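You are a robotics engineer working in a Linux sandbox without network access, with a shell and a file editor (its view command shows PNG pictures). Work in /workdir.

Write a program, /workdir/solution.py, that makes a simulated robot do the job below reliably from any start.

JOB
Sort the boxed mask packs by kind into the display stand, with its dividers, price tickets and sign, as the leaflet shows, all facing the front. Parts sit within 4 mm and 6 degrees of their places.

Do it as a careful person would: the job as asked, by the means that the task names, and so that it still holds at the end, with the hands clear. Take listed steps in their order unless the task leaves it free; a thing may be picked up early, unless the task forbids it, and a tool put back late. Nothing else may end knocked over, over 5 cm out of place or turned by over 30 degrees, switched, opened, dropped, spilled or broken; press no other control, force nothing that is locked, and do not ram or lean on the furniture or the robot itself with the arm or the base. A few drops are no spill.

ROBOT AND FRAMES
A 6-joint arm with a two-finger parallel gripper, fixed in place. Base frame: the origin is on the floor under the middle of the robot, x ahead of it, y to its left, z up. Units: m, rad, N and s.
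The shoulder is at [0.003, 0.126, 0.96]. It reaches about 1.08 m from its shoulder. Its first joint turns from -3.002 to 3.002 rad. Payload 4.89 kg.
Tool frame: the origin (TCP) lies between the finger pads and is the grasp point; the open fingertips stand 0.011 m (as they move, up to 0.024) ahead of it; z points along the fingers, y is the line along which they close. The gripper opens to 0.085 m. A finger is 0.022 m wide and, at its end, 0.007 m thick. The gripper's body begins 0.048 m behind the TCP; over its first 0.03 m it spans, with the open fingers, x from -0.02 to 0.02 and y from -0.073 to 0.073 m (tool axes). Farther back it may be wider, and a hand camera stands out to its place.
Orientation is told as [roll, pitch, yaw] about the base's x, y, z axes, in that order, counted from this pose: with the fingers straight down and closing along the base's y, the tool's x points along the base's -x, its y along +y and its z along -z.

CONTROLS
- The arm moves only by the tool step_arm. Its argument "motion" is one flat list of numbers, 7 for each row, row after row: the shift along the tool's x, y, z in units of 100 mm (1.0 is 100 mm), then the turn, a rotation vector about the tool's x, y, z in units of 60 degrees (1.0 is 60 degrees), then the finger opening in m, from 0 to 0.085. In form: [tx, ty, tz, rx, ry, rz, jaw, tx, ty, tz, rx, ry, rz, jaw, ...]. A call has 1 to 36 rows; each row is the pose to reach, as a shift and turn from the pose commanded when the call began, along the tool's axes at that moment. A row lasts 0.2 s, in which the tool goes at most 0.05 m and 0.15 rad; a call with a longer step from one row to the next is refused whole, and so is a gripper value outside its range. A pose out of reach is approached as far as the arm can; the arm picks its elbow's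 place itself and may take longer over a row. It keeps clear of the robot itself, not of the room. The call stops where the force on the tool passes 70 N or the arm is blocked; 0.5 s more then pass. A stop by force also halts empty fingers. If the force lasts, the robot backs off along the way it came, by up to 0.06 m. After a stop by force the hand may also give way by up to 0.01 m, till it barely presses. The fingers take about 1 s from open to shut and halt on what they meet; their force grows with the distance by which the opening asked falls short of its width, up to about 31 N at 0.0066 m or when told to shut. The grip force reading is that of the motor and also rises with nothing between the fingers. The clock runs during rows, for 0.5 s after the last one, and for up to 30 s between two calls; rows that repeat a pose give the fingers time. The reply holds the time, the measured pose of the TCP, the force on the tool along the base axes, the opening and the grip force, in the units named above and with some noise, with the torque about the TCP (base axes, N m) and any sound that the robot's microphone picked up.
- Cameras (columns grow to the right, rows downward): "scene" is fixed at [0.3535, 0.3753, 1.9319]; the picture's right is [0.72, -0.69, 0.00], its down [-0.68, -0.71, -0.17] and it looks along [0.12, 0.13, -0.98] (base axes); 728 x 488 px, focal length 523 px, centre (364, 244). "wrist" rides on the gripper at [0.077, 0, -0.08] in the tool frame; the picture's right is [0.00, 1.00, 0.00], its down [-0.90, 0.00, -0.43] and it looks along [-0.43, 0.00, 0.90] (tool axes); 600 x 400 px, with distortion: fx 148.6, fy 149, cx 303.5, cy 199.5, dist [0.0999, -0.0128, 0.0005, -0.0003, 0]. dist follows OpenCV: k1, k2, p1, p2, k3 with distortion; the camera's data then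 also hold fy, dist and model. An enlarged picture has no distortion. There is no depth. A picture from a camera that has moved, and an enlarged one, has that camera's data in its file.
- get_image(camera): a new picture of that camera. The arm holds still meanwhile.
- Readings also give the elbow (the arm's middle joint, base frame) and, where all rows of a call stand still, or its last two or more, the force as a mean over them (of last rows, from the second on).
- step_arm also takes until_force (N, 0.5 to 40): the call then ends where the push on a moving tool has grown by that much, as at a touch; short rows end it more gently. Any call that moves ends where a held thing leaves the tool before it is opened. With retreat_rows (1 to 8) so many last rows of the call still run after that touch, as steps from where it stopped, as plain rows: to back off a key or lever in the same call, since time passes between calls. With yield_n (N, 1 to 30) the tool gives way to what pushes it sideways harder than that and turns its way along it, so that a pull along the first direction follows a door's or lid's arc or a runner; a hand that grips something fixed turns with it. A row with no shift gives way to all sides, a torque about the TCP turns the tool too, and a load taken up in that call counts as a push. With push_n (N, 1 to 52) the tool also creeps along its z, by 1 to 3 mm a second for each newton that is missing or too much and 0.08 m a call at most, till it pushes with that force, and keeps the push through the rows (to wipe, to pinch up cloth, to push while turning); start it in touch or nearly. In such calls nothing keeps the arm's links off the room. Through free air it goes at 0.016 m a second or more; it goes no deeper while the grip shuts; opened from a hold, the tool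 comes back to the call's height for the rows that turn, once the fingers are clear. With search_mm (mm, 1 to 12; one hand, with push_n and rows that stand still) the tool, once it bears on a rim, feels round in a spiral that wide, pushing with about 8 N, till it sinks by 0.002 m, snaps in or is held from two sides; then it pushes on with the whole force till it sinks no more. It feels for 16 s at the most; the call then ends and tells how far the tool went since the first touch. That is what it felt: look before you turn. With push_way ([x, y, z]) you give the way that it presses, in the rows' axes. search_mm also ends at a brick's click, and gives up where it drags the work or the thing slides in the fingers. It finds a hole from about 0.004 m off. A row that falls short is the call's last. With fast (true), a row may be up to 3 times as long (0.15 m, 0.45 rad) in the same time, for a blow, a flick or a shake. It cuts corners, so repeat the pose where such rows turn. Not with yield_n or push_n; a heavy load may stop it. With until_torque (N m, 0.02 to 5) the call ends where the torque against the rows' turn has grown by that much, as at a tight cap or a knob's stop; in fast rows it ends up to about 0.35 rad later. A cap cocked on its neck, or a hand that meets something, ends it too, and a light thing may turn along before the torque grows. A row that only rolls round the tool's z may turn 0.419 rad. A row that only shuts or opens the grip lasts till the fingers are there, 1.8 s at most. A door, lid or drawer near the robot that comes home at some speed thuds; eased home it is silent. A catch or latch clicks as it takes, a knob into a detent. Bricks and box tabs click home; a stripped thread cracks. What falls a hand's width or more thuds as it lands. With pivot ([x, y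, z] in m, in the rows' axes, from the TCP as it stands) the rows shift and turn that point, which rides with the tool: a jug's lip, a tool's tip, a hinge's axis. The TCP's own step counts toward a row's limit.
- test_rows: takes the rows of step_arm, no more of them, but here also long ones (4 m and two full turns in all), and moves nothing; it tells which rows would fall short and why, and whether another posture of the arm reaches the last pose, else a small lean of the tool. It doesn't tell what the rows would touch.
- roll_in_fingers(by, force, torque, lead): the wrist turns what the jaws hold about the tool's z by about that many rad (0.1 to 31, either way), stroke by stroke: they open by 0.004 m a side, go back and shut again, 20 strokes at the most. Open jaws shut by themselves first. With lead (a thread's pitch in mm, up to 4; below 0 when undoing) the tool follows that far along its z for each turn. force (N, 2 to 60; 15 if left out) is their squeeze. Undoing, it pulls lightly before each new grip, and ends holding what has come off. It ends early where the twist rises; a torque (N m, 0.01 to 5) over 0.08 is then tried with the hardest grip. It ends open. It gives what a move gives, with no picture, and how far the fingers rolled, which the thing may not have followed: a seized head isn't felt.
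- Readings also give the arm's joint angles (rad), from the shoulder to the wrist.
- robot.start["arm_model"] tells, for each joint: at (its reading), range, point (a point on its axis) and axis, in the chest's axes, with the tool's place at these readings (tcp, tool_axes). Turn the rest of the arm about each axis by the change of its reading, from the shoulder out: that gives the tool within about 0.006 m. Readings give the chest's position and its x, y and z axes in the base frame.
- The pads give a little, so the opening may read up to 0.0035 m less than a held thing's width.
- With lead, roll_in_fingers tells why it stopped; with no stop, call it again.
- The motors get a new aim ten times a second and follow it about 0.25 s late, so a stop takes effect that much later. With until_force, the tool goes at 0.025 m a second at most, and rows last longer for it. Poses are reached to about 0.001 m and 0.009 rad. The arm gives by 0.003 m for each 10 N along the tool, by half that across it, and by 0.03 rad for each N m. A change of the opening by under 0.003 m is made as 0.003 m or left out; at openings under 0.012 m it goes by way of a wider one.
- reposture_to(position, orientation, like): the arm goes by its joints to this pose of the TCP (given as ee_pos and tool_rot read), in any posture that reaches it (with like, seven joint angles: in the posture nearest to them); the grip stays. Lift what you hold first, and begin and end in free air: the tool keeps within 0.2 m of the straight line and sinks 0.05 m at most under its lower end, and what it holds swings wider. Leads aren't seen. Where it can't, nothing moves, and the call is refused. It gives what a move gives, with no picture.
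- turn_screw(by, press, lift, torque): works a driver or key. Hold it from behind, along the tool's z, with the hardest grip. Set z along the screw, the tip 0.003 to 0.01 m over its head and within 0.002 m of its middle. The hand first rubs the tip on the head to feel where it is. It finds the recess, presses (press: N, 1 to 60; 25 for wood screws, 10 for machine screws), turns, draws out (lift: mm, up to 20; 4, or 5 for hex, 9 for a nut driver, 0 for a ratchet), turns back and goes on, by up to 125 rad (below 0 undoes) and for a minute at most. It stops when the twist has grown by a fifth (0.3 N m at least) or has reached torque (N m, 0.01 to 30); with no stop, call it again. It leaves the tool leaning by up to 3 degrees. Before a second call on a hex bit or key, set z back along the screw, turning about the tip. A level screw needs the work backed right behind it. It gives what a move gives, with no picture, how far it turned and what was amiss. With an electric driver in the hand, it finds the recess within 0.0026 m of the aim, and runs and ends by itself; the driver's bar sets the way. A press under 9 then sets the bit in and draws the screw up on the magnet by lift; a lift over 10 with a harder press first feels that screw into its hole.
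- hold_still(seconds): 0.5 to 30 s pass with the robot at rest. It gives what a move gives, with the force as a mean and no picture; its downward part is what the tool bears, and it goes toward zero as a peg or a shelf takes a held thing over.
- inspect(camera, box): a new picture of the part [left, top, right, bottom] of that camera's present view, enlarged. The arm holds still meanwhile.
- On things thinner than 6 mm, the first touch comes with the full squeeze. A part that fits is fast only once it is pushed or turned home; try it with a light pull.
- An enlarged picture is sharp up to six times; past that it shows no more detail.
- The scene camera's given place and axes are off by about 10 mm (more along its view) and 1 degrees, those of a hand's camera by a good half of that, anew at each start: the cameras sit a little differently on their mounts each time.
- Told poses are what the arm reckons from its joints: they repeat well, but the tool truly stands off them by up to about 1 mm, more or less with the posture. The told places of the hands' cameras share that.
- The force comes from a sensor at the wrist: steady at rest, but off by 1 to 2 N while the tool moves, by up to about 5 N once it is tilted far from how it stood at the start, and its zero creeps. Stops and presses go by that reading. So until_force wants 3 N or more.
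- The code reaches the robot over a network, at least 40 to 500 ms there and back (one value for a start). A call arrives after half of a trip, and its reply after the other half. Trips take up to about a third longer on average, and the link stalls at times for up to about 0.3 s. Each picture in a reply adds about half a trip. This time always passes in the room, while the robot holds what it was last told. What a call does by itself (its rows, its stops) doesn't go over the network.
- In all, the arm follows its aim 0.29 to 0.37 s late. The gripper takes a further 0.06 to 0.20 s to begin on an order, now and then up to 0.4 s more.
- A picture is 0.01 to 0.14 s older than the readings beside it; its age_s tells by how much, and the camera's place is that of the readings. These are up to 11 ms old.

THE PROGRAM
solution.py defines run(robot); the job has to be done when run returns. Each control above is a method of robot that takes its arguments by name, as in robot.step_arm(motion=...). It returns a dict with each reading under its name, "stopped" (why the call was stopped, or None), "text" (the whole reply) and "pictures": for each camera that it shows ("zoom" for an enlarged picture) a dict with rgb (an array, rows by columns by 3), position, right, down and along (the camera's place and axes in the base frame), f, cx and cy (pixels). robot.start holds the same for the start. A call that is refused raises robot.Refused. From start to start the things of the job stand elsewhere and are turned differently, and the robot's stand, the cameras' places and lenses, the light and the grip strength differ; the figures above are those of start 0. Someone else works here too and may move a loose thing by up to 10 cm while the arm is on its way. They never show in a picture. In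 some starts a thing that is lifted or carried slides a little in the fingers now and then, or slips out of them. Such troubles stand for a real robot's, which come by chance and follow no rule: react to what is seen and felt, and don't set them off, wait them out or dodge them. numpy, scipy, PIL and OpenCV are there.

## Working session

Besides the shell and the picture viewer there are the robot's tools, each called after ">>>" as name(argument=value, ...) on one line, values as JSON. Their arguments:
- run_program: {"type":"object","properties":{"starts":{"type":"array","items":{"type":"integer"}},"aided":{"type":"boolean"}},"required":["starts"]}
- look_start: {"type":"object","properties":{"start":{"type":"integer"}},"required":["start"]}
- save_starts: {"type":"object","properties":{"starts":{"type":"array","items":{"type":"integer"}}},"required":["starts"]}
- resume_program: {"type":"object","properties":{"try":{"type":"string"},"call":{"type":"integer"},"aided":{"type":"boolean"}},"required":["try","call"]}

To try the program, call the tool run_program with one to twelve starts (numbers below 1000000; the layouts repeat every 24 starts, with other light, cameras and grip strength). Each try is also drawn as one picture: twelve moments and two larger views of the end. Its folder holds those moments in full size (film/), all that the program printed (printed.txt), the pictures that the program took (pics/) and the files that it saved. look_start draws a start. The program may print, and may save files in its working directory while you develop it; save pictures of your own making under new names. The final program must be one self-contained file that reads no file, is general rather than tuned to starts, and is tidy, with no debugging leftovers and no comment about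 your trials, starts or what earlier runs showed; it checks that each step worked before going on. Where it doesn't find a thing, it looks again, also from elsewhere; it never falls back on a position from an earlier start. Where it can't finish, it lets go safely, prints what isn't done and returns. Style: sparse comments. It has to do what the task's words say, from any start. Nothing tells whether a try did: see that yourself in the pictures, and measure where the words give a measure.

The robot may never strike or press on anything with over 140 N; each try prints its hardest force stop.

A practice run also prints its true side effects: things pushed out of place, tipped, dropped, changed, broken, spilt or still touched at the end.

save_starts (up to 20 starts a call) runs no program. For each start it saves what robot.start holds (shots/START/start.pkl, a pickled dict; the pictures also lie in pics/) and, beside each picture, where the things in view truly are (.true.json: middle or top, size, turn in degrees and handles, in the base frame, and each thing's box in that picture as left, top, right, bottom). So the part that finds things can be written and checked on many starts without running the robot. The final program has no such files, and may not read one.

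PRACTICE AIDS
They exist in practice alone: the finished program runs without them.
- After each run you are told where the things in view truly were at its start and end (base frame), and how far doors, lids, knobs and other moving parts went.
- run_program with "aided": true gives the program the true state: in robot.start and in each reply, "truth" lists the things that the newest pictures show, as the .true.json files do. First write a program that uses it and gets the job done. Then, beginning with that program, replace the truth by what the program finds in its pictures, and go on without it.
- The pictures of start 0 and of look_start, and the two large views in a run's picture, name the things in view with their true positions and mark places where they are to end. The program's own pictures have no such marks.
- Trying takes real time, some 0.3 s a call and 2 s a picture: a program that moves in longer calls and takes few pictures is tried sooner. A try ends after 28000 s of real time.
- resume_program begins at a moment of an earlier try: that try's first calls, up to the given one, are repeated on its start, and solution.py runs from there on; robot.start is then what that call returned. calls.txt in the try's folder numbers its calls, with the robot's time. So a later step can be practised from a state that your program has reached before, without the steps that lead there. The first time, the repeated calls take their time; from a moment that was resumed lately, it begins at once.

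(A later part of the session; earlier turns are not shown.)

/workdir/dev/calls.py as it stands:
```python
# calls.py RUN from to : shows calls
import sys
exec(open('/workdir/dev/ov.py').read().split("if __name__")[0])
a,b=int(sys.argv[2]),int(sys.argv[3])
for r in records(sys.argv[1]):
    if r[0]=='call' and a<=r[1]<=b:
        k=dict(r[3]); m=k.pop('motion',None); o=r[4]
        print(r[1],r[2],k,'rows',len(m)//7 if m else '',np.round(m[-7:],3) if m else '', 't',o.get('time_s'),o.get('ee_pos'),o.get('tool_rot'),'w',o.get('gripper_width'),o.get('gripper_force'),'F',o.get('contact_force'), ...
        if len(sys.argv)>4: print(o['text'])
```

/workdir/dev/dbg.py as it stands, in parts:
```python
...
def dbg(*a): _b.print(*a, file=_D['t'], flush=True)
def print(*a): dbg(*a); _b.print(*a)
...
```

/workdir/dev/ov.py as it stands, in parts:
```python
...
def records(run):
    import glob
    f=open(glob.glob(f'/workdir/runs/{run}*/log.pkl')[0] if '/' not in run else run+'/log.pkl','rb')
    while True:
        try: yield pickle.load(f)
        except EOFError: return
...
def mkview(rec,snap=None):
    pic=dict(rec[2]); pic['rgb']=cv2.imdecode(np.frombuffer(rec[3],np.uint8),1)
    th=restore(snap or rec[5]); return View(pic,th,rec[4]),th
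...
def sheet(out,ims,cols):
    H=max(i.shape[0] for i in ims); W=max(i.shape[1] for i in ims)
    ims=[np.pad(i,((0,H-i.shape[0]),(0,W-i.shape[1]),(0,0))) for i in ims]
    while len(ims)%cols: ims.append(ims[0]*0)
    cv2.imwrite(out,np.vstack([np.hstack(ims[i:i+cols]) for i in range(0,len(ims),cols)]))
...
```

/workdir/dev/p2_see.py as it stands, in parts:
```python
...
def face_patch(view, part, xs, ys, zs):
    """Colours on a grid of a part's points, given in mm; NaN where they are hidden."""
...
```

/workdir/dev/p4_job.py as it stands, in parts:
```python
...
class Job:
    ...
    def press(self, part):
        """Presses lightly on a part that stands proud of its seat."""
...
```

```bash
cd /workdir && grep -h -B4 "not where it was put" runs/017_start{0,17,22,10,11}/dbg.txt | cut -c1-170; grep -B3 "a pack is not where it was$" runs/017_start17/dbg.txt | head -12| cut -c1-170
```

```text
seated [ 0.6  0.8  0.4 -0.1 -0.  -0.1]  TRUE-EST -1.3 0.6 -1.3 -0.0 tilt 0/0.2
   [v17 align stand1 f=354] 0.96 d=0.1 -0.6 0.0 -0.2 -0.2 -0.0 TRUE-EST -1.4 -0.2 -0.0 -0.1 tilt 0/0.3
   [v17 align divider6 f=354] 0.95 d=0.1 0.1 -0.2 0.0 0.3 0.1 TRUE-EST -0.6 1.3 -0.3 -0.2 tilt 0/0.5
   colour divider divider [-0.54 -0.03  0.36]
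a divider is not where it was put
--
seated [0.2 0.1 0.3 0.1 0.1 0.2]  TRUE-EST -0.8 -0.6 -0.1 -0.4 tilt 0/0.2
   [v17 align stand1 f=356] 0.96 d=0.0 0.0 0.3 -0.2 -0.2 -0.0 TRUE-EST 1.7 -1.3 -0.3 -0.2 tilt 0/0.3
   [v17 align divider6 f=356] 0.86 d=-0.7 0.1 0.8 0.1 0.3 0.1 TRUE-EST -0.3 -0.6 -1.6 -0.3 tilt 0/0.5
   colour divider divider [-0.43 -0.02  0.36]
a divider is not where it was put
--
seated [ 1.   0.2  0.7  0.1 -0.2  0.1]  TRUE-EST 0.1 1.1 -1.1 0.3 tilt 0/0.1
   [v17 align stand1 f=354] 0.97 d=-0.0 0.4 -0.0 -0.3 -0.1 -0.1 TRUE-EST -0.3 -0.2 0.0 0.4 tilt 0/0.3
   [v17 align divider7 f=354] 0.95 d=0.6 0.4 -0.1 -0.0 0.3 -0.2 TRUE-EST -0.4 0.7 -0.4 0.6 tilt 0/0.6
   colour divider divider [-0.75 -0.02  0.35]
a divider is not where it was put
--
seated [-0.6  0.   0.1  0.2  0.1 -0.2]  TRUE-EST 0.2 0.2 0.2 0.5 tilt 0/0.4
   [v22 align stand1 f=356] 0.97 d=-0.0 0.1 0.3 -0.2 -0.1 -0.0 TRUE-EST -0.2 -0.7 -0.3 0.4 tilt 0/0.2
   [v22 align divider6 f=356] 0.93 d=-0.3 0.4 -0.9 -0.0 0.1 -0.4 TRUE-EST -0.9 0.2 -0.1 0.8 tilt 0/0.3
   colour divider divider [-0.68 -0.01  0.35]
a divider is not where it was put
--
seated [ 0.4 -0.   0.7 -0.  -0.2  0.2]  TRUE-EST -0.5 -1.2 -0.9 -0.5 tilt 1/0.0
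   [v17 align stand1 f=358] 0.97 d=-0.1 -0.4 0.4 -0.2 -0.1 -0.0 TRUE-EST 1.7 -1.5 -0.4 -0.3 tilt 0/0.2
   [v17 align divider5 f=358] 0.92 d=-0.4 -0.0 -0.6 -0.1 0.4 0.4 TRUE-EST 0.1 -1.5 -0.1 -0.7 tilt 0/0.6
   colour divider divider [-0.49  0.02  0.36]
a divider is not where it was put
--
seated [ 2.6  0.1 29.9  0.1 -1.  -0. ]  TRUE-EST 0.6 -0.6 -4.8 -0.0 tilt 5/0.9
   HELD t=88.2 w=0.0107 z=0.038  TRUE-EST 2.5 -1.0 -3.3 -0.0 tilt 5/0.3
   [v14 align stand1 f=354] 0.78 d=0.0 0.6 0.4 -0.1 -0.1 -0.0 TRUE-EST 1.3 0.6 -0.4 0.0 tilt 0/0.1
   [v14 align divider7 f=354] 0.55 d=1.2 1.9 1.8 -2.9 1.2 -0.5 TRUE-EST -1.2 -6.9 24.1 0.4 tilt 5/3.3
a divider is not where it was put
   [v35 align tray3 f=331] 0.96 d=-0.8 0.3 0.2 -0.1 0.1 0.1
   [v35 align pack12 f=331] 0.98 d=-0.0 0.0 0.1 -0.0 -0.0 -0.1 TRUE-EST 0.8 -0.6 -0.8 0.5 tilt 0/0.1
   colour pack kids [0.12 0.48 0.07]
a pack is not where it was
--
   [v38 align tray3 f=332] 0.97 d=0.9 0.8 0.2 -0.0 0.1 0.0
   [v38 align pack12 f=332] 0.98 d=0.2 0.0 0.2 -0.0 -0.0 -0.1 TRUE-EST 0.7 -1.1 -0.4 0.5 tilt 0/0.0
   colour pack kids [0.13 0.51 0.08]
a pack is not where it was
--
   [v41 align tray3 f=331] 0.96 d=1.1 0.5 0.1 0.0 0.1 0.0
   [v41 align pack12 f=331] 1.00 d=0.1 0.0 0.2 0.0 -0.0 -0.0 TRUE-EST 0.7 -0.8 -0.3 0.5 tilt 0/0.0
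```

```bash
cd /workdir
cat dev/slips.py; python dev/slips.py 012 014 015 017 | cut -c1-220; cat dev/t_sees.py; cat dev/t_flat.py
```

```text
import sys,glob,re
exec(open('/workdir/dev/ov.py').read().split("if __name__")[0])
for run in sys.argv[1:]:
  for d in sorted(glob.glob(f'/workdir/runs/{run}*')):
    prev=None
    for r in records(d):
        if r[0]!='call' or r[2]!='step_arm': continue
        o=r[4]
        if (o['stopped'] and 'force on the tool changed' not in o['stopped']) or 'heard' in o['text']:
            ex=[l for l in o['text'].split('\n') if 'heard' in l or 'stop' in l.lower()]
            print(d[-11:],r[1],'t',prev['time_s'],o['time_s'],'from',prev['ee_pos'],'to',o['ee_pos'],'w',prev['gripper_width'],o['gripper_width'],'rows',len(r[3]['motion'])//7,' | '.join(ex)[:160])
        prev=o
/012_start1 53 t 148.6 150.7 from [0.4028, 0.4028, 0.8481] to [0.4028, 0.402, 0.9316] w 0.0027 0.0 rows 15 stopped in row 6: the held thing left the tool; the commanded pose is now the measured one
/012_start1 83 t 233.6 237.4 from [0.4146, 0.6615, 1.079] to [0.4179, 0.661, 0.9912] w 0.016 0.0156 rows 9 heard: crack
/012_start1 122 t 320.6 324.5 from [0.4859, 0.5902, 1.0789] to [0.4858, 0.5919, 0.9928] w 0.0156 0.0151 rows 9 heard: crack
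/012_start1 131 t 341.3 343.5 from [0.1896, 0.6237, 0.8721] to [0.1895, 0.6237, 0.8723] w 0.0299 0.0145 rows 2 heard: crack
/012_start1 159 t 412.4 414.5 from [0.7737, 0.3056, 0.8727] to [0.7737, 0.3056, 0.8729] w 0.0304 0.0145 rows 2 heard: crack
/012_start1 178 t 458.5 467.6 from [0.5842, 0.5472, 1.0738] to [0.5858, 0.5481, 0.956] w 0.0156 0.0151 rows 36 heard: crack | stopped in row 36: the force on the tool changed by as much as was asked; the commanded pose n
/012_start1 191 t 492.4 500.2 from [0.6045, 0.4228, 1.0292] to [0.6035, 0.4221, 0.9382] w 0.0151 0.0151 rows 36 heard: crack | stopped in row 30: the force on the tool changed by as much as was asked; the commanded pose 
/012_start1 254 t 646.6 651.1 from [0.5013, 0.4581, 0.9949] to [0.5023, 0.459, 0.8521] w 0.0559 0.0559 rows 15 stops so far: 1, the hardest at 70 N | stopped in row 14: the force on the tool passed its limit at 70 N (the
/015_start3 233 t 543.4 545.7 from [0.3593, 0.6452, 0.9938] to [0.3588, 0.644, 0.857] w 0.0559 0.0503 rows 9 stopped in row 8: the held thing left the tool; the commanded pose is now the measured one
/015_start3 244 t 564.9 567.9 from [0.4361, 0.5781, 0.9942] to [0.4345, 0.5781, 0.8334] w 0.0559 0.0503 rows 9 stopped in row 9: the held thing left the tool; the commanded pose is now the measured one
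/015_start3 264 t 607.5 610.1 from [0.3219, 0.4825, 0.791] to [0.3219, 0.4828, 0.9942] w 0.0559 0.0503 rows 10 heard: thud | stopped in row 10: the held thing left the tool; the commanded pose is now the measured one
/015_start3 272 t 622.3 624.6 from [0.3761, 0.5361, 0.8283] to [0.3759, 0.5357, 1.0273] w 0.0041 0.0 rows 9 heard: thud | stopped in row 9: the held thing left the tool; the commanded pose is now the measured one
/015_start8 137 t 358.3 359.9 from [0.6828, 0.2634, 0.8723] to [0.6821, 0.2633, 0.976] w 0.0176 0.0137 rows 10 stopped in row 5: the held thing left the tool; the commanded pose is now the measured one
/015_start8 255 t 638.5 641.1 from [0.3735, 0.4568, 0.791] to [0.3726, 0.456, 0.9941] w 0.0561 0.0517 rows 10 heard: thud | stopped in row 10: the held thing left the tool; the commanded pose is now the measured one
/015_start9 123 t 302.6 305.0 from [0.132, 0.7792, 0.8722] to [0.1319, 0.7781, 1.0739] w 0.0175 0.0137 rows 10 stopped in row 9: the held thing left the tool; the commanded pose is now the measured one
/017_start1 249 t 700.7 703.5 from [0.5724, 0.3875, 0.9949] to [0.5739, 0.3868, 0.9266] w 0.0559 0.0517 rows 9 heard: thud | stopped in row 5: the held thing left the tool; the commanded pose is now the measured one
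017_start10 27 t 75.5 77.5 from [0.2971, 0.5749, 0.8283] to [0.2968, 0.5747, 0.9493] w 0.0027 0.0 rows 10 stopped in row 5: the held thing left the tool; the commanded pose is now the measured one
017_start13 262 t 638.5 640.0 from [0.3896, 0.5569, 0.8277] to [0.3895, 0.5569, 0.9386] w 0.0041 0.0 rows 10 stopped in row 5: the held thing left the tool; the commanded pose is now the measured one
/017_start3 39 t 97.8 99.2 from [0.3683, 0.4882, 0.8279] to [0.3687, 0.4887, 0.93] w 0.003 0.0 rows 10 stopped in row 5: the held thing left the tool; the commanded pose is now the measured one
/017_start8 242 t 593.8 595.8 from [0.3917, 0.6368, 0.8315] to [0.3914, 0.6368, 0.822] w 0.0 0.0 rows 14 heard: crack | stopped in row 6: the force on the tool changed by as much as was asked; the commanded pose now lies
import sys; a=sys.argv[1:]; sys.argv=['x']; sys.path.insert(0,'/workdir/dev')
from ov import *
import collections
res=collections.defaultdict(list)
for run in a:
    V={}
    for r in records(run):
        if r[0]=='view': V={r[1]:r}
        if r[0]=='align' and r[3][0]==(4,3,4,3,0,0):
            v,th=mkview(V[r[1]],r[6]); p=th[r[2][0]]; seat=p.local
            s=align([v],[p],(4,3,4,3,0,0),(3,3,3,3,2,2)); d=twist(inv(seat)@p.local)/np.repeat((MM,DEG),3)
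            c=p.shape.corners.mean(0); dc=(apply(inv(seat)@p.local,c)-c)/MM
            # the same part supposed in an empty seat
            f=None
            if p.name=='pack' and seat[1,3]<0.02: p.local=spot(0,38,22)@seat
            elif p.name in('ticket','divider') and seat[0,3]<0.09: p.local=spot(102.1)@seat
            else: p.local=None
            if p.local is not None: 
                th.append(Thing(p.name,p.shape,p.paint,p.parent,seat)); f=align([v],[p],(4,3,4,3,0,0),(3,3,3,3,2,2))
            res[p.name,p.paint].append((s,*np.abs(dc),*np.abs(d[3:]),np.nan if f is None else f))
for k,x in res.items():
    x=np.array(x); print(k,len(x),'score min %.2f med %.2f'%(x[:,0].min(),np.median(x[:,0])),'maxdev',np.round(x[:,1:7].max(0),1),'false max %.2f med %.2f'%(np.nanmax(x[:,7]),np.nanmedian(x[:,7])))
import sys; a=sys.argv[1:]; sys.argv=['x']; sys.path.insert(0,'/workdir/dev')
from t_plan import *
def flat(x,y,z,yaw,up,slope=0): return spot(x,y,z+1.4,yaw*DEG)@pose(turn=(-up*90*DEG+slope*DEG,0,0))@spot(z=-22)
for s in map(int,a):
    j=mk(s); seats={}
    for parts,seat in list(j.steps())[:16]:
        p=next(p for p in parts if p not in seats); seats[p]=seat; p.parent,p.local=j.stand,seat
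    p=j.tickets[0]; seat=spot(-51,-81,10); o=f'{s}: '; t0=time.time()
    gap=(inv(j.rack.T)@j.stand.T)[1,3]*1000
    for name,T in [('rail up',j.rack.T@flat(-135,-3,24.8,0,1)),('rail down',j.rack.T@flat(-135,-3,24.8,180,-1)),('front down',j.rack.T@flat(-135,-80,0,10,-1)),('front up',j.rack.T@flat(-135,-80,0,-40,1)),('gap',j.stand.T@flat(-51,-116,0,5,-1)),('gap up',j.stand.T@flat(-51,-116,0,0,1)),('trough',j.rack.T@flat(-45,-14,18,0,1,50))]:
        p.parent,p.local=None,T; o+=f'{name}: {route(j,p,seat)} | '
    print(o,f'gap {gap:.0f} {time.time()-t0:.0f}s')
```

```bash
cd /workdir && sed -n 14,62p runs/017_start10/dbg.txt | cut -c1-170; grep -n -B6 -A3 "stopped on its way" runs/017_start10/dbg.txt | cut -c1-200
```

```text
   [v6 sweep_colours stand1 f=395] 0.22 d=-8.2 0.0 0.0 0.0 0.0 -0.0 TRUE-EST 6.8 2.3 0.0 0.1 tilt 0/0.0
   [v6 align stand1 f=395] 0.97 d=1.2 0.1 -0.0 0.2 0.1 -0.0 TRUE-EST 5.4 2.6 0.0 0.1 tilt 0/0.2
   [v6 align stand1 f=395] 0.97 d=-0.0 -0.0 0.0 0.0 -0.0 -0.0 TRUE-EST 5.4 2.6 0.0 0.1 tilt 0/0.2
   [v7 sweep_colours rack2 f=316] 0.27 d=10.2 2.7 0.0 0.0 0.0 -0.0
   [v8 sweep_colours rack2 f=419] 0.27 d=2.1 0.0 0.0 0.0 0.0 -0.0
   [v8 align rack2 f=419] 0.93 d=-1.2 0.9 -0.3 0.3 -0.1 -0.2
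   [v8 align rack2 f=419] 0.94 d=-0.0 0.0 0.0 0.0 0.0 0.0
   [v9 sweep_colours stand1 f=263] 0.26 d=-0.0 0.0 0.0 0.0 0.0 -0.7 TRUE-EST 2.0 -1.1 0.0 0.9 tilt 0/0.0
   [v9 align stand1 f=263] 0.93 d=0.3 -0.2 0.7 -0.1 0.2 0.6 TRUE-EST 1.3 -1.0 -0.7 0.3 tilt 0/0.3
   [v9 align stand1 f=263] 0.93 d=-0.0 -0.0 0.0 -0.0 0.0 0.0 TRUE-EST 1.3 -1.0 -0.7 0.3 tilt 0/0.3
   [v10 sweep_colours tray3 f=333] 0.27 d=12.9 5.0 0.0 0.0 0.0 -0.1
   [v11 sweep_colours tray3 f=440] 0.26 d=1.2 0.8 0.0 0.0 0.0 -0.7
   [v11 align tray3 f=440] 0.99 d=-0.2 -0.7 -0.6 -0.1 0.1 -0.0
   [v11 align tray3 f=440] 0.99 d=-0.0 0.0 -0.0 0.0 0.0 0.0
mount [-3.1  3.5  1.6 10.2 -1.7 -9.3] error [0.19 0.28 0.23 0.37 0.3  0.24]
[('kids', 5.4), ('cloth', 5.3), ('pale', 7.0), ('cloth', 0.9), ('kids', 21.2), ('cloth', 35.0), ('pink', 11.5), ('pale', 0.9), ('kids', 15.5), ('pink', 7.8), ('pale', 10.
['kids', 'pink', 'cloth', 'pale']
=== divider divider stand [-102.    3.    8.] grasp [ 0.  0. -1.] -1.0
   [v12 align rack2 f=259] 0.94 d=0.9 0.0 1.3 0.1 -0.1 0.0
grip 0.0027 [ 0.8 -0.4  0.3]
   <call 27 t=77.5 F=[0.5, -0.4, -0.1] stopped in row 5: the held thing left the tool; the commanded pose is now the measured one
a divider slipped out of the fingers
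   [v14 align rack2 f=282] 0.94 d=-0.9 0.3 0.0 0.1 0.1 -0.0
   [v14 align divider5 f=282] 0.92 d=0.0 0.4 -0.1 0.4 -0.6 -0.0 TRUE-EST 1.3 -0.9 -0.6 -0.1 tilt 0/0.7
   colour divider divider [-0.01 -0.01  0.2 ]
=== divider divider stand [-102.    3.    8.] grasp [ 0.  0. -1.] -1.0
   [v15 align rack2 f=260] 0.95 d=0.6 -0.6 1.3 0.1 -0.1 0.0
grip 0.0027 [ 0.5 -0.4  0.3]
   [v16 align stand1 f=376] 0.90 d=0.7 0.5 0.6 -0.2 0.0 0.0 TRUE-EST 1.4 -1.9 -0.6 -0.3 tilt 0/0.2
seated [ 0.4 -0.   0.7 -0.  -0.2  0.2]  TRUE-EST -0.5 -1.2 -0.9 -0.5 tilt 1/0.0
   [v17 align stand1 f=358] 0.97 d=-0.1 -0.4 0.4 -0.2 -0.1 -0.0 TRUE-EST 1.7 -1.5 -0.4 -0.3 tilt 0/0.2
   [v17 align divider5 f=358] 0.92 d=-0.4 -0.0 -0.6 -0.1 0.4 0.4 TRUE-EST 0.1 -1.5 -0.1 -0.7 tilt 0/0.6
   colour divider divider [-0.49  0.02  0.36]
a divider is not where it was put
   [v19 align stand1 f=280] 0.95 d=-0.3 0.3 -0.1 -0.1 -0.0 -0.0 TRUE-EST 1.9 -1.5 0.1 -0.3 tilt 0/0.1
   [v19 align divider5 f=280] 0.97 d=-0.7 -0.4 2.2 -0.0 0.1 0.3 TRUE-EST 0.5 -1.4 -2.7 -0.6 tilt 0/0.1
   colour divider divider [0.24 0.05 0.18]
   off [0.7 0.3 2.2 0.  0.1 0.3]
=== divider divider stand [0. 3. 8.] grasp [ 0.  0. -1.] -1.0
   [v20 align rack2 f=200] 0.96 d=0.1 -0.4 0.7 0.1 0.3 -0.0
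grip 0.0027 [ 0.4 -0.6  0.3]
   [v21 align stand1 f=377] 0.98 d=0.0 -0.5 0.2 -0.2 -0.0 0.0 TRUE-EST 1.9 -1.3 -0.2 -0.3 tilt 0/0.2
seated [ 0.2 -0.7  0.7 -0.2 -0.  -0.2]  TRUE-EST -0.8 -1.7 -0.4 -0.1 tilt 0/0.3
   [v22 align stand1 f=356] 0.96 d=0.3 -0.4 0.2 -0.2 0.0 0.0 TRUE-EST 1.5 -1.0 -0.2 -0.3 tilt 0/0.2
   [v22 align divider6 f=356] 0.94 d=-0.4 -0.4 0.6 0.1 0.1 0.2 TRUE-EST 0.1 -1.4 -1.3 -0.5 tilt 0/0.3
   colour divider divider [-0.55 -0.04  0.32]
   off [0.3 0.4 0.6 0.1 0.1 0.2]
=== divider divider stand [102.   3.   8.] grasp [ 0.  0. -1.] -1.0
   [v23 align rack2 f=231] 0.88 d=0.0 -0.5 0.8 0.1 -0.0 0.0
274-   HELD t=753.7 w=0.0559 z=0.211  TRUE-EST 1.1 -1.2 -6.5 -0.4 tilt 1/0.3
275-   [v76 align stand1 f=298] 0.91 d=-0.2 0.1 0.3 0.4 -0.1 -0.0 TRUE-EST 2.0 -0.4 -0.3 -0.3 tilt 0/0.5
276-   HELD t=757.1 w=0.0559 z=0.051  TRUE-EST 0.9 -0.8 -6.0 -0.4 tilt 0/0.6
277-   HELD t=761.0 w=0.0559 z=0.016  TRUE-EST 0.4 -1.2 -6.2 -0.2 tilt 1/0.6
278-seated [ 0.4  1.1  6.5  0.2  0.1 -0.1]  TRUE-EST 0.4 -1.2 -6.2 -0.2 tilt 1/0.6
279-   HELD t=763.0 w=0.064 z=0.016  TRUE-EST 0.4 -1.2 -6.3 -0.2 tilt 0/0.6
280:the arm was stopped on its way
281-   off [0. 0. 0. 0. 0. 0.]
282-=== ticket pink stand [153. -81.  10.] grasp [ 0.    0.15 -0.99] -0.0
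283-   [v77 align rack2 f=283] 0.91 d=-0.0 0.8 -0.0 0.7 -0.0 0.1
```

```bash
cd /workdir && sed -n 62,80p runs/017_start10/dbg.txt | cut -c1-170; sed -n 281,290p runs/017_start10/dbg.txt | cut -c1-170; python dev/calls.py 017_start10 1 999 | grep -n "t 76[0-9]\.\|t 77[0-2]\." | cut -c1-330; grep -n -A12 "slipped" runs/017_start1/dbg.txt | cut -c1-170
```

```text
   [v23 align rack2 f=231] 0.88 d=0.0 -0.5 0.8 0.1 -0.0 0.0
grip 0.0027 [ 1.  -0.4  0.4]
   [v24 align stand1 f=378] 0.98 d=0.2 0.3 0.5 -0.2 0.0 -0.0 TRUE-EST 1.3 -1.1 -0.5 -0.3 tilt 0/0.2
   <call 70 t=201.9 F=[3.5, 1.5, 1.1] stopped in row 27: the force on the tool changed by as much as was asked; the commanded pose now lies on the row's line, as far alon
   HELD t=201.9 w=0.0027 z=0.037  TRUE-EST -0.6 -1.0 -3.4 -0.5 tilt 3/0.8
seated [ 2.2 -0.3 28.4 -0.2 -1.   0.2]  TRUE-EST -0.6 -1.0 -3.4 -0.5 tilt 3/0.8
   HELD t=203.6 w=0.0108 z=0.037  TRUE-EST -0.2 -1.4 -3.2 -0.5 tilt 3/0.7
   [v25 align stand1 f=358] 0.82 d=-0.0 -0.5 0.1 -0.2 -0.0 -0.0 TRUE-EST 1.5 -0.8 -0.1 -0.3 tilt 0/0.2
   [v25 align divider7 f=358] 0.77 d=3.0 4.6 3.5 -1.1 1.6 -0.4 TRUE-EST -5.4 -7.7 21.6 0.1 tilt 3/2.2
   colour divider divider [-0.34  0.03 -0.07]
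   off [4.6 5.7 3.2 1.1 1.6 0.4]
=== divider divider stand [102.   3.   8.] grasp [ 0.  0. -1.] -1.0
   [v26 align stand1 f=302] 0.78 d=-0.2 0.4 0.3 -0.2 0.0 0.0 TRUE-EST 1.6 -1.1 -0.3 -0.3 tilt 0/0.2
   <call 76 t=215.3 F=[0.2, -0.6, 2.6] stopped in row 7: the force on the tool changed by as much as was asked; the commanded pose now lies on the row's line, as far alon
the fingers met something on the way to a divider
   off [4.6 5.7 3.2 1.1 1.6 0.4]
=== divider divider stand [102.   3.   8.] grasp [ 0.  0. -1.] -1.0
   [v27 align stand1 f=303] 0.86 d=0.3 -0.2 0.4 0.0 0.0 0.0 TRUE-EST 1.2 -0.6 -0.4 -0.3 tilt 0/0.0
   <call 79 t=224.4 F=[0.9, -0.9, 0.3] stopped in row 7: the force on the tool changed by as much as was asked; the commanded pose now lies on the row's line, as far alon
   off [0. 0. 0. 0. 0. 0.]
=== ticket pink stand [153. -81.  10.] grasp [ 0.    0.15 -0.99] -0.0
   [v77 align rack2 f=283] 0.91 d=-0.0 0.8 -0.0 0.7 -0.0 0.1
   [v77 align ticket21 f=283] 1.00 d=-0.0 0.1 0.0 -0.4 0.0 0.0 TRUE-EST 0.4 -0.7 0.6 -0.1 tilt 0/0.3
   colour ticket pink [-0.01  0.06  0.09]
grip 0.0559 [-0.5  0.1  0.8]
   [v78 align stand1 f=298] 0.95 d=-0.3 -0.6 0.7 0.3 -0.0 0.0 TRUE-EST 2.2 -0.1 -0.7 -0.3 tilt 0/0.3
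seated [-0.3  0.1  0.5 -0.1  0.1  0.2]  TRUE-EST 1.2 -1.3 0.3 -0.5 tilt 0/0.2
   [v79 align stand1 f=726] 0.87 d=-0.1 -0.6 0.7 0.1 -0.1 -0.0 TRUE-EST 2.3 0.3 -0.7 -0.3 tilt 0/0.1
   [v79 align ticket21 f=726] 1.00 d=0.1 -0.1 1.3 0.8 0.2 0.3 TRUE-EST 1.0 -0.2 -1.9 -0.6 tilt 0/1.0
320:277 step_arm {'until_force': 14} rows 14 [ 0.074  0.     0.406 -0.001  0.002  0.001  0.052] t 761.0 [0.5048, 0.5471, 0.8004] [0.0, -0.168, 0.667] w 0.0559 18.0 F [-2.2, -2.1, 13.1] [-0.11, 0.1, -0.06] STOP None
321:278 step_arm {} rows 2 [0.    0.    0.    0.    0.    0.    0.064] t 763.0 [0.5048, 0.5471, 0.8005] [0.0, -0.168, 0.667] w 0.064 0.0 F [-0.4, 0.1, 0.6] [-0.02, -0.02, -0.03] STOP None
323:  6.400e-02] t 766.0 [0.4568, 0.5101, 0.964] [0.0, -0.168, 0.667] w 0.064 0.1 F [-0.2, 0.6, 0.6] [-0.08, 0.01, -0.04] STOP None
324:280 step_arm {} rows 11 [ 1.29   0.542  0.755 -0.014  0.008 -0.096  0.068] t 769.4 [0.3333, 0.4823, 0.8683] [-0.004, -0.162, 0.768] w 0.068 0.1 F [-0.4, -0.1, 1.1] [-0.01, -0.03, -0.02] STOP None
243:a ticket slipped out of the fingers
244-   [v69 align stand1 f=279] 0.87 d=0.4 -0.1 0.3 0.2 -0.2 -0.1 TRUE-EST 0.9 -0.8 -0.3 -0.2 tilt 0/0.3
245-   [v69 align ticket21 f=279] 1.00 d=0.1 0.7 -1.0 0.7 -0.3 -0.9 TRUE-EST 0.8 -0.9 0.7 0.7 tilt 0/1.1
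246-   colour ticket pink [-0.05  0.08  0.06]
247-   off [0.  0.5 1.  0.7 0.3 0.9]
248-=== sign sign stand [  0.  82. 164.] grasp [ 0.  0. -1.] -1.0
249-   [v70 align rack2 f=221] 0.95 d=0.4 -0.6 0.8 0.0 -0.0 0.0
250-grip 0.0041 [-0.7 -0.2 -0.1]
251-   [v71 align stand1 f=261] 0.85 d=-1.0 -0.6 0.3 0.2 0.4 -0.0 TRUE-EST 0.9 -0.3 -0.2 -0.2 tilt 0/0.4
252-seated [ 0.   0.4  1.4  0.4 -0.4  0.1]  TRUE-EST 0.7 0.1 -1.3 -0.3 tilt 0/0.6
253-   [v72 align stand1 f=202] 0.92 d=0.2 -0.0 0.5 0.2 0.2 0.1 TRUE-EST 1.0 -0.3 -0.5 -0.2 tilt 0/0.3
254-   [v72 align sign24 f=202] 1.00 d=0.9 0.1 -0.7 -0.2 -0.6 -0.4 TRUE-EST 0.4 -0.2 0.6 0.1 tilt 0/0.4
255-   colour sign sign [ 0.07  0.19 -0.1 ]
```

```bash
cd /workdir && cat dev/held.py; python dev/held.py 015 017 2>&1 | cut -c1-200 | head -90
```

```text
# held.py RUN_startN : in-hand true pose of the held thing through every carry (tool frame, relative to the grip)
import sys,glob
exec(open('/workdir/dev/ov.py').read().split("if __name__")[0])
for d in sys.argv[1:]:
    print('#',d); held=None; out=[]
    for r in records(d):
        if r[0]!='call' or r[2]!='step_arm': continue
        o=r[4]; T=pose(o['ee_pos'],Rotation.from_euler('xyz',o['tool_rot']).as_rotvec())@DOWN
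        jaw=r[3]['motion'][-1]; g=o['gripper_force']>5
        tr=[x for x in o.get('truth',[]) if any(k in x['name'] for k in ('pack','ticket','divider','sign'))]
        if g and held is None and tr:
            x=min(tr,key=lambda x:norm(apply(inv(T),np.array(x['centre']))*(1,5,.3))); held=x['name']; c0=apply(inv(T),np.array(x['centre'])); t0=o['time_s']; out=[]; big=False; f0=o['gripper_force']; tl0=x['tilt']; z0=o['ee_pos'][2]; last=0
        if held:
            c=[(apply(inv(T),np.array(x['centre']))-c0,x) for x in tr if x['name']==held]
            if c:
                e,x=min(c,key=lambda a:norm(a[0]))
                if norm(e)<0.03 or 'pack' not in held or not g:
                    if g and norm(e)>0.002: big=True
                    out.append(f"{o['time_s']-t0:.1f}s h{1000*(o['ee_pos'][2]-z0):.0f} ({e[0]*1000:.0f},{e[2]*1000:.0f},{x['tilt']:.0f})")
                else: out.append(f"{o['time_s']-t0:.1f}s ?")
            if not g:
                if big or 'left the tool' in str(o['stopped']): print(t0,held,f0,'N:',' | '.join(out),'OUT' if 'left the tool' in str(o['stopped']) else '')
                held=None
# 015
# 017
75.5 lane divider 27.0 N: 0.0s h0 (0,0,0) | 2.0s h121 (-0,121,0) | 6.5s h212 (-35,212,0) | 11.7s h212 (-2,212,0) | 19.2s h152 (6,152,0) 
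103.9 lane divider 26.5 N: 0.0s h0 (0,0,0) | 3.1s h203 (-0,0,1) | 7.6s h203 (1,0,1) | 10.4s h109 (0,0,1) | 17.9s h2 (1,1,1) | 19.5s h1 (1,0,0) 
150.6 lane divider 27.1 N: 0.0s h0 (0,0,0) | 3.0s h202 (1,-1,0) | 7.4s h202 (2,-0,0) | 10.2s h109 (2,-0,0) | 17.7s h1 (1,-1,0) | 19.3s h1 (1,0,0) 
185.7 lane divider 26.7 N: 0.0s h0 (0,0,0) | 3.0s h202 (-1,-1,0) | 7.1s h202 (0,-1,0) | 9.9s h109 (-0,-0,0) | 16.2s h29 (-0,2,3) | 17.9s h29 (-0,2,3) 
285.4 boxed cloth mask pack 16.7 N: 0.0s h0 (0,0,0) | 3.3s h206 (0,0,1) | 9.7s h208 (-2,1,1) | 12.3s h206 (-3,0,0) | 15.2s h117 (-3,0,0) | 23.0s h4 (-3,0,0) | 24.7s h4 (-3,1,0) 
428.2 mask sign 15.3 N: 0.0s h0 (0,0,0) | 3.0s h207 (-1,207,0) | 6.6s h208 (-400,206,0) | 9.4s h136 (-401,134,0) | 17.0s h27 (-399,27,0) | 18.6s h27 (-399,27,0) 
535.8 lane divider 14.6 N: 0.0s h0 (0,0,0) | 3.1s h206 (0,206,0) | 5.8s h205 (-50,206,0) | 8.4s h135 (-47,135,0) | 16.3s h31 (-48,31,0) | 17.9s h31 (-48,31,0) 
566.8 boxed pale mask pack 14.6 N: 0.0s h0 (0,0,0) | 3.0s h206 (-0,4,1) | 6.6s h206 (0,4,0) | 9.5s h149 (-0,4,1) | 16.7s h52 (0,5,0) | 18.7s h52 (-0,5,0) 
597.6 lane divider 15.1 N: 0.0s h0 (0,0,0) | 3.0s h205 (2,205,0) | 5.5s h206 (-49,206,0) | 8.5s h93 (-50,94,0) | 14.9s h5 (-49,4,0) | 16.7s h4 (-50,4,0) 
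626.8 lane divider 15.2 N: 0.0s h0 (0,0,0) | 3.0s h207 (0,207,0) | 5.4s h207 (-50,208,0) | 8.4s h108 (-48,108,0) | 14.4s h30 (-50,30,0) | 16.5s h30 (-50,30,0) 
748.2 white price ticket 17.2 N: 0.0s h0 (0,0,0) | 3.1s h204 (1,6,0) | 5.5s h204 (1,7,1) | 8.9s h44 (1,6,0) | 12.8s h9 (1,6,1) | 14.8s h10 (1,7,0) 
```

```bash
cd /workdir && cat > dev/slides.py <<'E'
import sys,glob,re
for run in sys.argv[1:]:
  for f in sorted(glob.glob(f'/workdir/runs/{run}_start*/dbg.txt'),key=lambda f:int(re.search(r'start(\d+)',f)[1])):
    out=[]; cur=None
    for l in open(f):
        if l.startswith('==='): cur=[l.split()[1][:4],0,0,'']; out.append(cur)
        if cur and l.startswith('   HELD'):
            v=[float(x) for x in l.split('TRUE-EST')[1].split()[:3]]; t=float(l.split('tilt')[1].split('/')[0])
            if abs(v[2])>abs(cur[1]) and abs(v[1])<5: cur[1]=v[2]
            cur[2]=max(cur[2],t) if abs(v[1])<5 else cur[2]
        if cur and 'left the tool' in l: cur[3]='OUT'
    print(f.split('/')[-2],' '.join(f'{a}({b:.0f},{c:.0f}{d})' for a,b,c,d in out if abs(b)>3 or c>1.5 or d))
E
python dev/slides.py 014 015 017
```

```text
014_start1 divi(-30,1)
014_start2 pack(5,7) pack(-0,5) pack(1,8)
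014_start3 pack(4,19)
014_start4 pack(8,19)
015_start2 pack(-9,1) pack(-180,0)
015_start3 pack(-3,4) tick(-63,1OUT) tick(-40,2OUT) tick(0,0OUT) sign(-200,4OUT)
015_start4 pack(-182,0)
015_start5 
015_start6 
015_start7 
015_start8 divi(-4,3) pack(0,0OUT) tick(0,0OUT)
015_start9 divi(-4,4) pack(-7,7) pack(-7,6) pack(-202,0OUT) pack(-180,0)
017_start0 sign(-14,0)
017_start1 pack(-5,0) tick(-4,2) tick(-4,1) tick(0,0OUT)
017_start3 divi(0,0OUT) divi(-4,6) pack(-6,1) sign(-5,4)
017_start8 divi(-1,2) pack(-21,3) tick(-5,1) sign(-4,4)
017_start9 
017_start10 divi(0,0OUT) divi(-3,3) pack(-5,1) tick(-6,1)
017_start11 divi(-5,6)
017_start12 
017_start13 tick(-5,0) sign(0,0OUT) sign(-1,3)
017_start17 tick(-0,2)
017_start22 sign(-15,0)
017_start23 
```

```bash
cd /workdir && python dev/calls.py 017_start10 279 279 t | cut -c1-250; cat > dev/short.py <<'E'
import sys,glob,re
exec(open('/workdir/dev/ov.py').read().split("if __name__")[0])
for run in sys.argv[1:]:
  for d in sorted(glob.glob(f'/workdir/runs/{run}*')):
    for r in records(d):
        if r[0]=='call' and r[2]=='step_arm' and 'out of reach' in r[4]['text']:
            o=r[4]; print(d[-11:],r[1],o['ee_pos'],o['tool_rot'],o['joint angles'],[l for l in o['text'].split('\n') if 'out of reach' in l][0][45:150])
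E
python dev/short.py 014 015 016 017; python dev/t_sees.py 017_start0 017_start3 017_start8 017_start9 017_start12 017_start13 017_start22 2>&1 | tail -15
```

```text
279 step_arm {} rows 10 [ 3.070e-01 -1.000e-03 -1.779e+00  0.000e+00 -0.000e+00 -0.000e+00
  6.400e-02] t 766.0 [0.4568, 0.5101, 0.964] [0.0, -0.168, 0.667] w 0.064 0.1 F [-0.2, 0.6, 0.6] [-0.08, 0.01, -0.04] STOP None
time_s: 766.0
ee_pos: [0.4568, 0.5101, 0.964]
tool_rot: [0.0, -0.168, 0.667]
contact_force: [-0.2, 0.6, 0.6]
torque: [-0.08, 0.01, -0.04]
gripper_width: 0.064
gripper_force: 0.1
joint angles: [0.703, 0.342, 0.0, 1.689, 2.199, 1.578, 0.035]
elbow: [0.1641, 0.097, 1.3603]
joints allow a turn about the tool's z of: [2.967, -2.967]
chest position: [0.0001, 0.0001, 0.9599]
chest axes: [[1.0, 0.0, 0.0], [0.0, 1.0, 0.0], [0.0, 0.0, 1.0]]
/015_start5 1 [0.1159, 0.392, 1.0802] [-0.002, -0.004, 0.218] [1.087, -0.278, 0.0, 1.967, 1.689, 1.574, 0.867] n: row 8 (row 8: the arm would meet the robot's body; short by 0.039 m and 0.0 rad)
/015_start6 1 [0.2421, 0.3315, 1.0735] [0.002, -0.002, 0.08] [0.707, -0.325, 0.0, 2.018, 1.695, 1.571, 0.628] n: row 6 (row 6: the arm would meet the robot's body; short by 0.022 m and 0.0 rad)
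017_start23 1 [0.1342, 0.3878, 1.0644] [0.002, -0.002, 0.127] [1.035, -0.278, 0.0, 2.007, 1.733, 1.571, 0.908] n: row 6 (row 6: the arm would meet the robot's body; short by 0.011 m and 0.0 rad)
/workdir/dev/t_sees.py:22: RuntimeWarning: All-NaN slice encountered
  x=np.array(x); print(k,len(x),'score min %.2f med %.2f'%(x[:,0].min(),np.median(x[:,0])),'maxdev',np.round(x[:,1:7].max(0),1),'false max %.2f med %.2f'%(np.nanmax(x[:,7]),np.nanmedian(x[:,7])))
('divider', 'divider') 21 score min 0.79 med 0.95 maxdev [1.  0.5 1.2 0.4 0.6 0.6] false max 0.49 med 0.34
('pack', 'cloth') 21 score min 0.70 med 0.92 maxdev [1.3 3.1 1.1 2.  0.9 0.9] false max 0.45 med 0.13
('pack', 'kids') 21 score min 0.82 med 0.95 maxdev [1.3 0.6 2.3 0.9 0.8 0.8] false max 0.84 med 0.19
('pack', 'pale') 21 score min 0.83 med 0.94 maxdev [1.7 1.4 3.4 0.6 0.8 0.8] false max 0.51 med 0.31
('pack', 'pink') 21 score min 0.84 med 0.93 maxdev [1.6 1.4 2.2 0.6 0.9 1. ] false max 0.50 med 0.39
('ticket', 'cloth') 7 score min 0.92 med 0.95 maxdev [0.6 0.7 4.5 1.5 0.4 0.6] false max 0.47 med 0.38
('ticket', 'kids') 7 score min 0.90 med 1.00 maxdev [0.6 1.  1.4 1.3 0.3 0.4] false max 0.39 med 0.31
('ticket', 'pale') 7 score min 1.00 med 1.00 maxdev [0.6 1.3 2.6 1.3 0.1 0.3] false max 0.45 med 0.35
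('ticket', 'pink') 7 score min 1.00 med 1.00 maxdev [0.9 1.1 2.5 1.6 0.4 0.3] false max nan med nan
('sign', 'sign') 7 score min 0.84 med 1.00 maxdev [1.9 1.2 2.6 0.8 1.  1.2] false max nan med nan
```

```bash
cd /workdir && grep -n "ticket" runs/017_start12/dbg.txt | grep align | cut -c1-60 | head; grep "rack2" runs/017_start12/dbg.txt | head -4 | cut -c1-60
```

```text
192:   [v57 align ticket22 f=267] 0.81 d=-0.1 0.0 -0.1 0.8 0
198:   [v59 align ticket22 f=726] 0.95 d=-0.6 0.4 -0.6 0.2 0
203:   [v60 align ticket20 f=324] 1.00 d=-0.1 0.3 -0.0 0.0 0
209:   [v62 align ticket20 f=718] 1.00 d=0.4 0.8 0.2 1.4 -0.
214:   [v63 align ticket23 f=327] 1.00 d=0.2 -0.1 0.1 -0.3 -
220:   [v65 align ticket23 f=718] 1.00 d=-0.2 -0.9 2.6 1.1 0
225:   [v66 align ticket21 f=282] 1.00 d=0.1 0.1 0.0 -0.3 -0
231:   [v68 align ticket21 f=718] 1.00 d=0.4 -0.6 2.3 1.1 -0
   [v1 sweep_colours rack2 f=515] 0.25 d=-0.3 -69.1 0.0 0.0 
   [v7 sweep_colours rack2 f=317] 0.26 d=-22.2 -9.7 0.0 0.0 
   [v8 sweep_colours rack2 f=419] 0.26 d=-2.1 -0.0 0.0 0.0 0
   [v8 align rack2 f=419] 0.91 d=1.6 0.8 0.1 0.4 -0.1 -0.0
```

```bash
cd /workdir && python dev/ov.py 017_start12 tmp/a.png 3 0.9 8r 57r 59r 62r 63r 65r
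```

```text
(no output)
```

View /workdir/tmp/a.png

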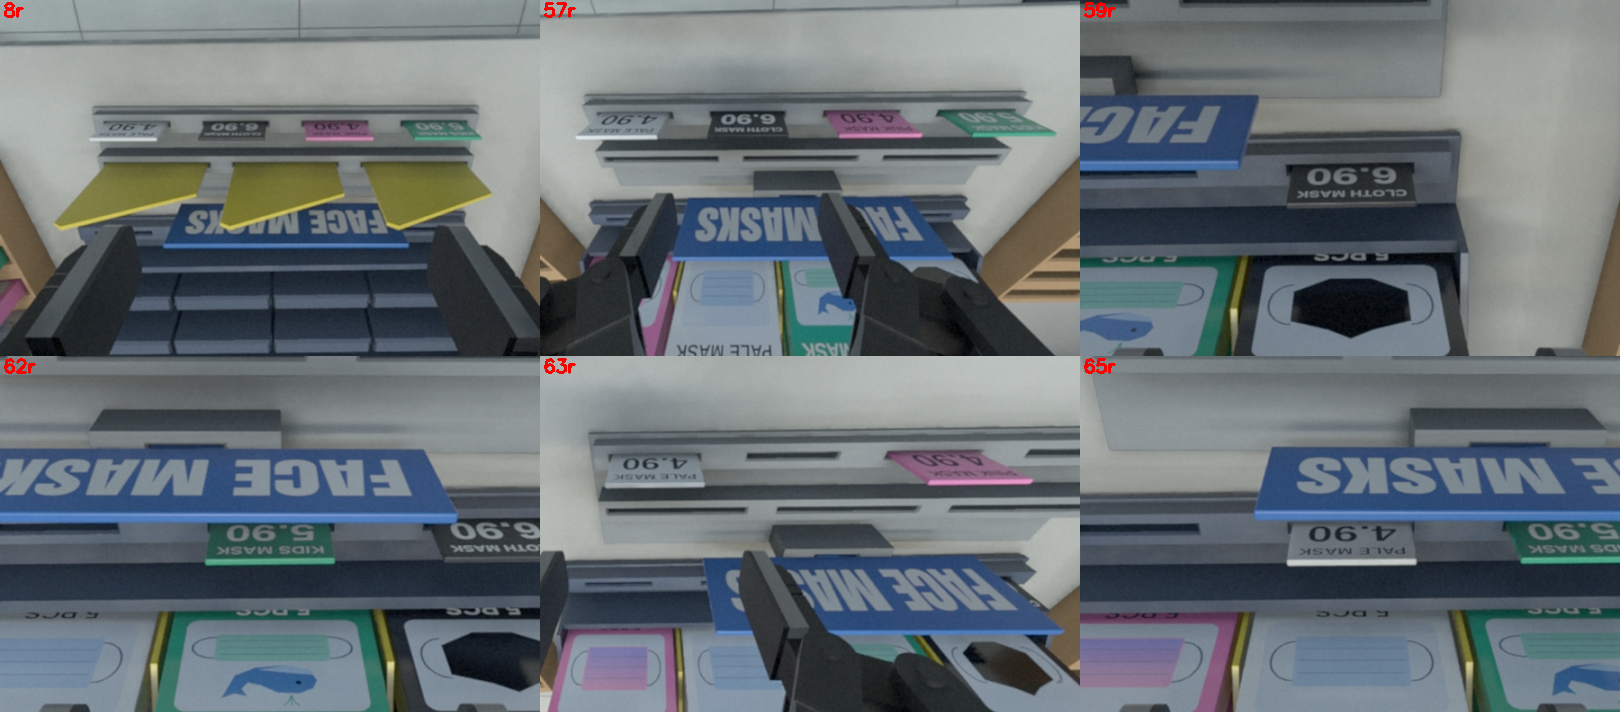

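```bash
cd /workdir && cat > tmp/tk.py <<'E'
import sys; sys.argv=['x']; sys.path.insert(0,'/workdir/dev')
from ov import *
V={};ims=[]
for r in records('017_start12'):
    if r[0]=='view': V[r[1]]=r
    if r[0]=='align' and r[1] in (59,62,65,68,57,60,63,66) and len(r[2])==1:
        v,th=mkview(V[r[1]],r[-1]); p=th[r[2][0]]; v.things=[]
        f=face_patch(v,p,np.arange(-32,32,.25),[-1.4],np.arange(48,-4,-.25))[0].transpose(1,0,2)
        im=np.nan_to_num(f)[:,:,::-1].astype(np.uint8).copy()
        for z in range(0,45,10): cv2.line(im,(0,(48-z)*4),(10,(48-z)*4),(0,0,255))
        ims.append(im)
sheet('tmp/a.png',ims,4)
E
python tmp/tk.py
```

```text
Traceback (most recent call last):
  File "/workdir/tmp/tk.py", line 8, in <module>
    f=face_patch(v,p,np.arange(-32,32,.25),[-1.4],np.arange(48,-4,-.25))[0].transpose(1,0,2)
      ~~~~~~~~~~^^^^^^^^^^^^^^^^^^^^^^^^^^^^^^^^^^^^^^^^^^^^^^^^^^^^^^^^
  File "<string>", line 565, in face_patch
  File "<string>", line 291, in sample
cv2.error: OpenCV(4.12.0) /io/opencv/modules/imgproc/src/imgwarp.cpp:1713: error: (-215:Assertion failed) dst.cols < SHRT_MAX && dst.rows < SHRT_MAX && src.cols < SHRT_MAX && src.rows < SHRT_MAX in function 'remap'
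```

View /workdir/tmp/a.png

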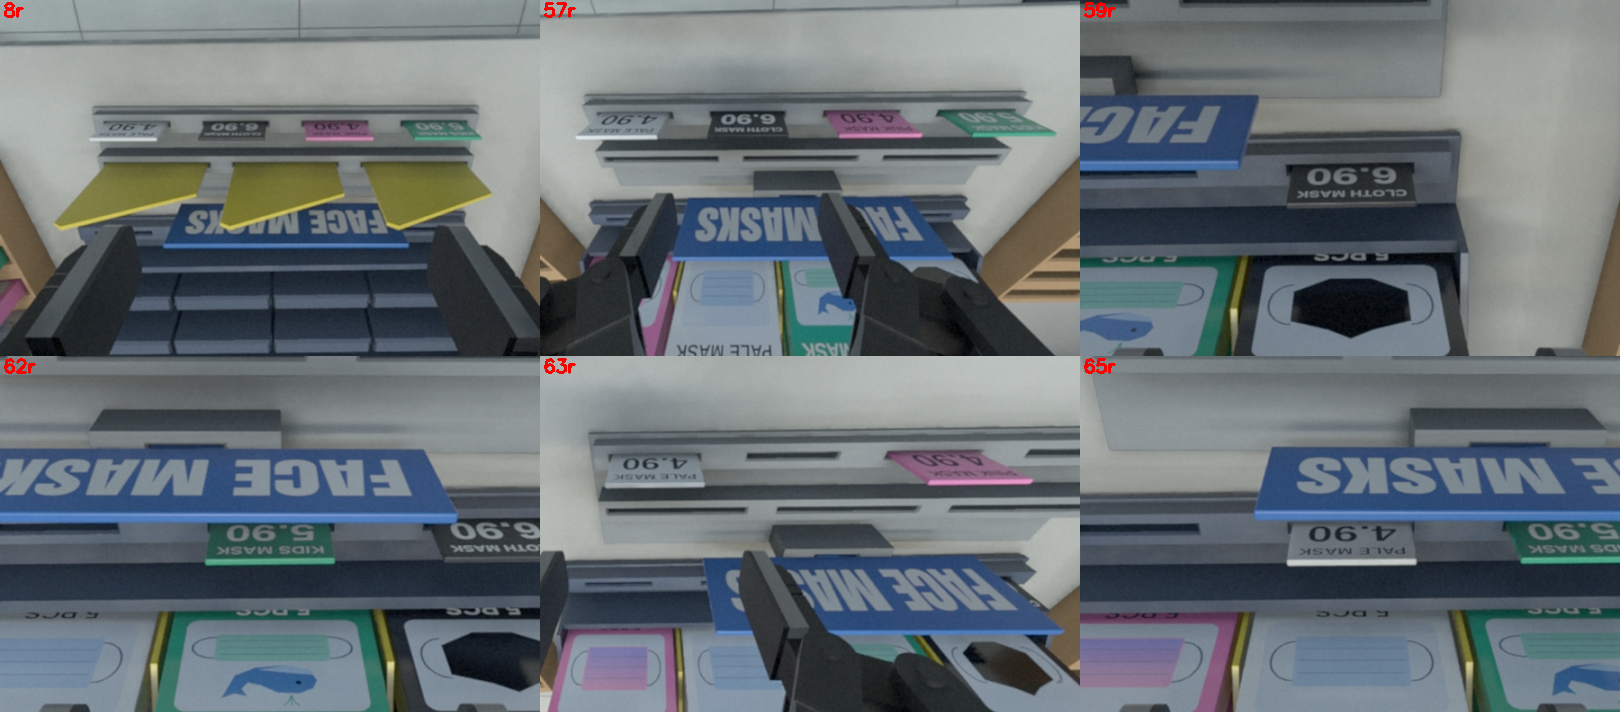

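```bash
cd /workdir && sed -i 's/np.arange(-32,32,.25),\[-1.4\],np.arange(48,-4,-.25)/np.arange(-32,32,1\/3),[-1.4],np.arange(48,-4,-1\/3)/; s/(48-z)\*4/(48-z)*3/g' tmp/tk.py && python tmp/tk.py
```

```text
(no output)
```

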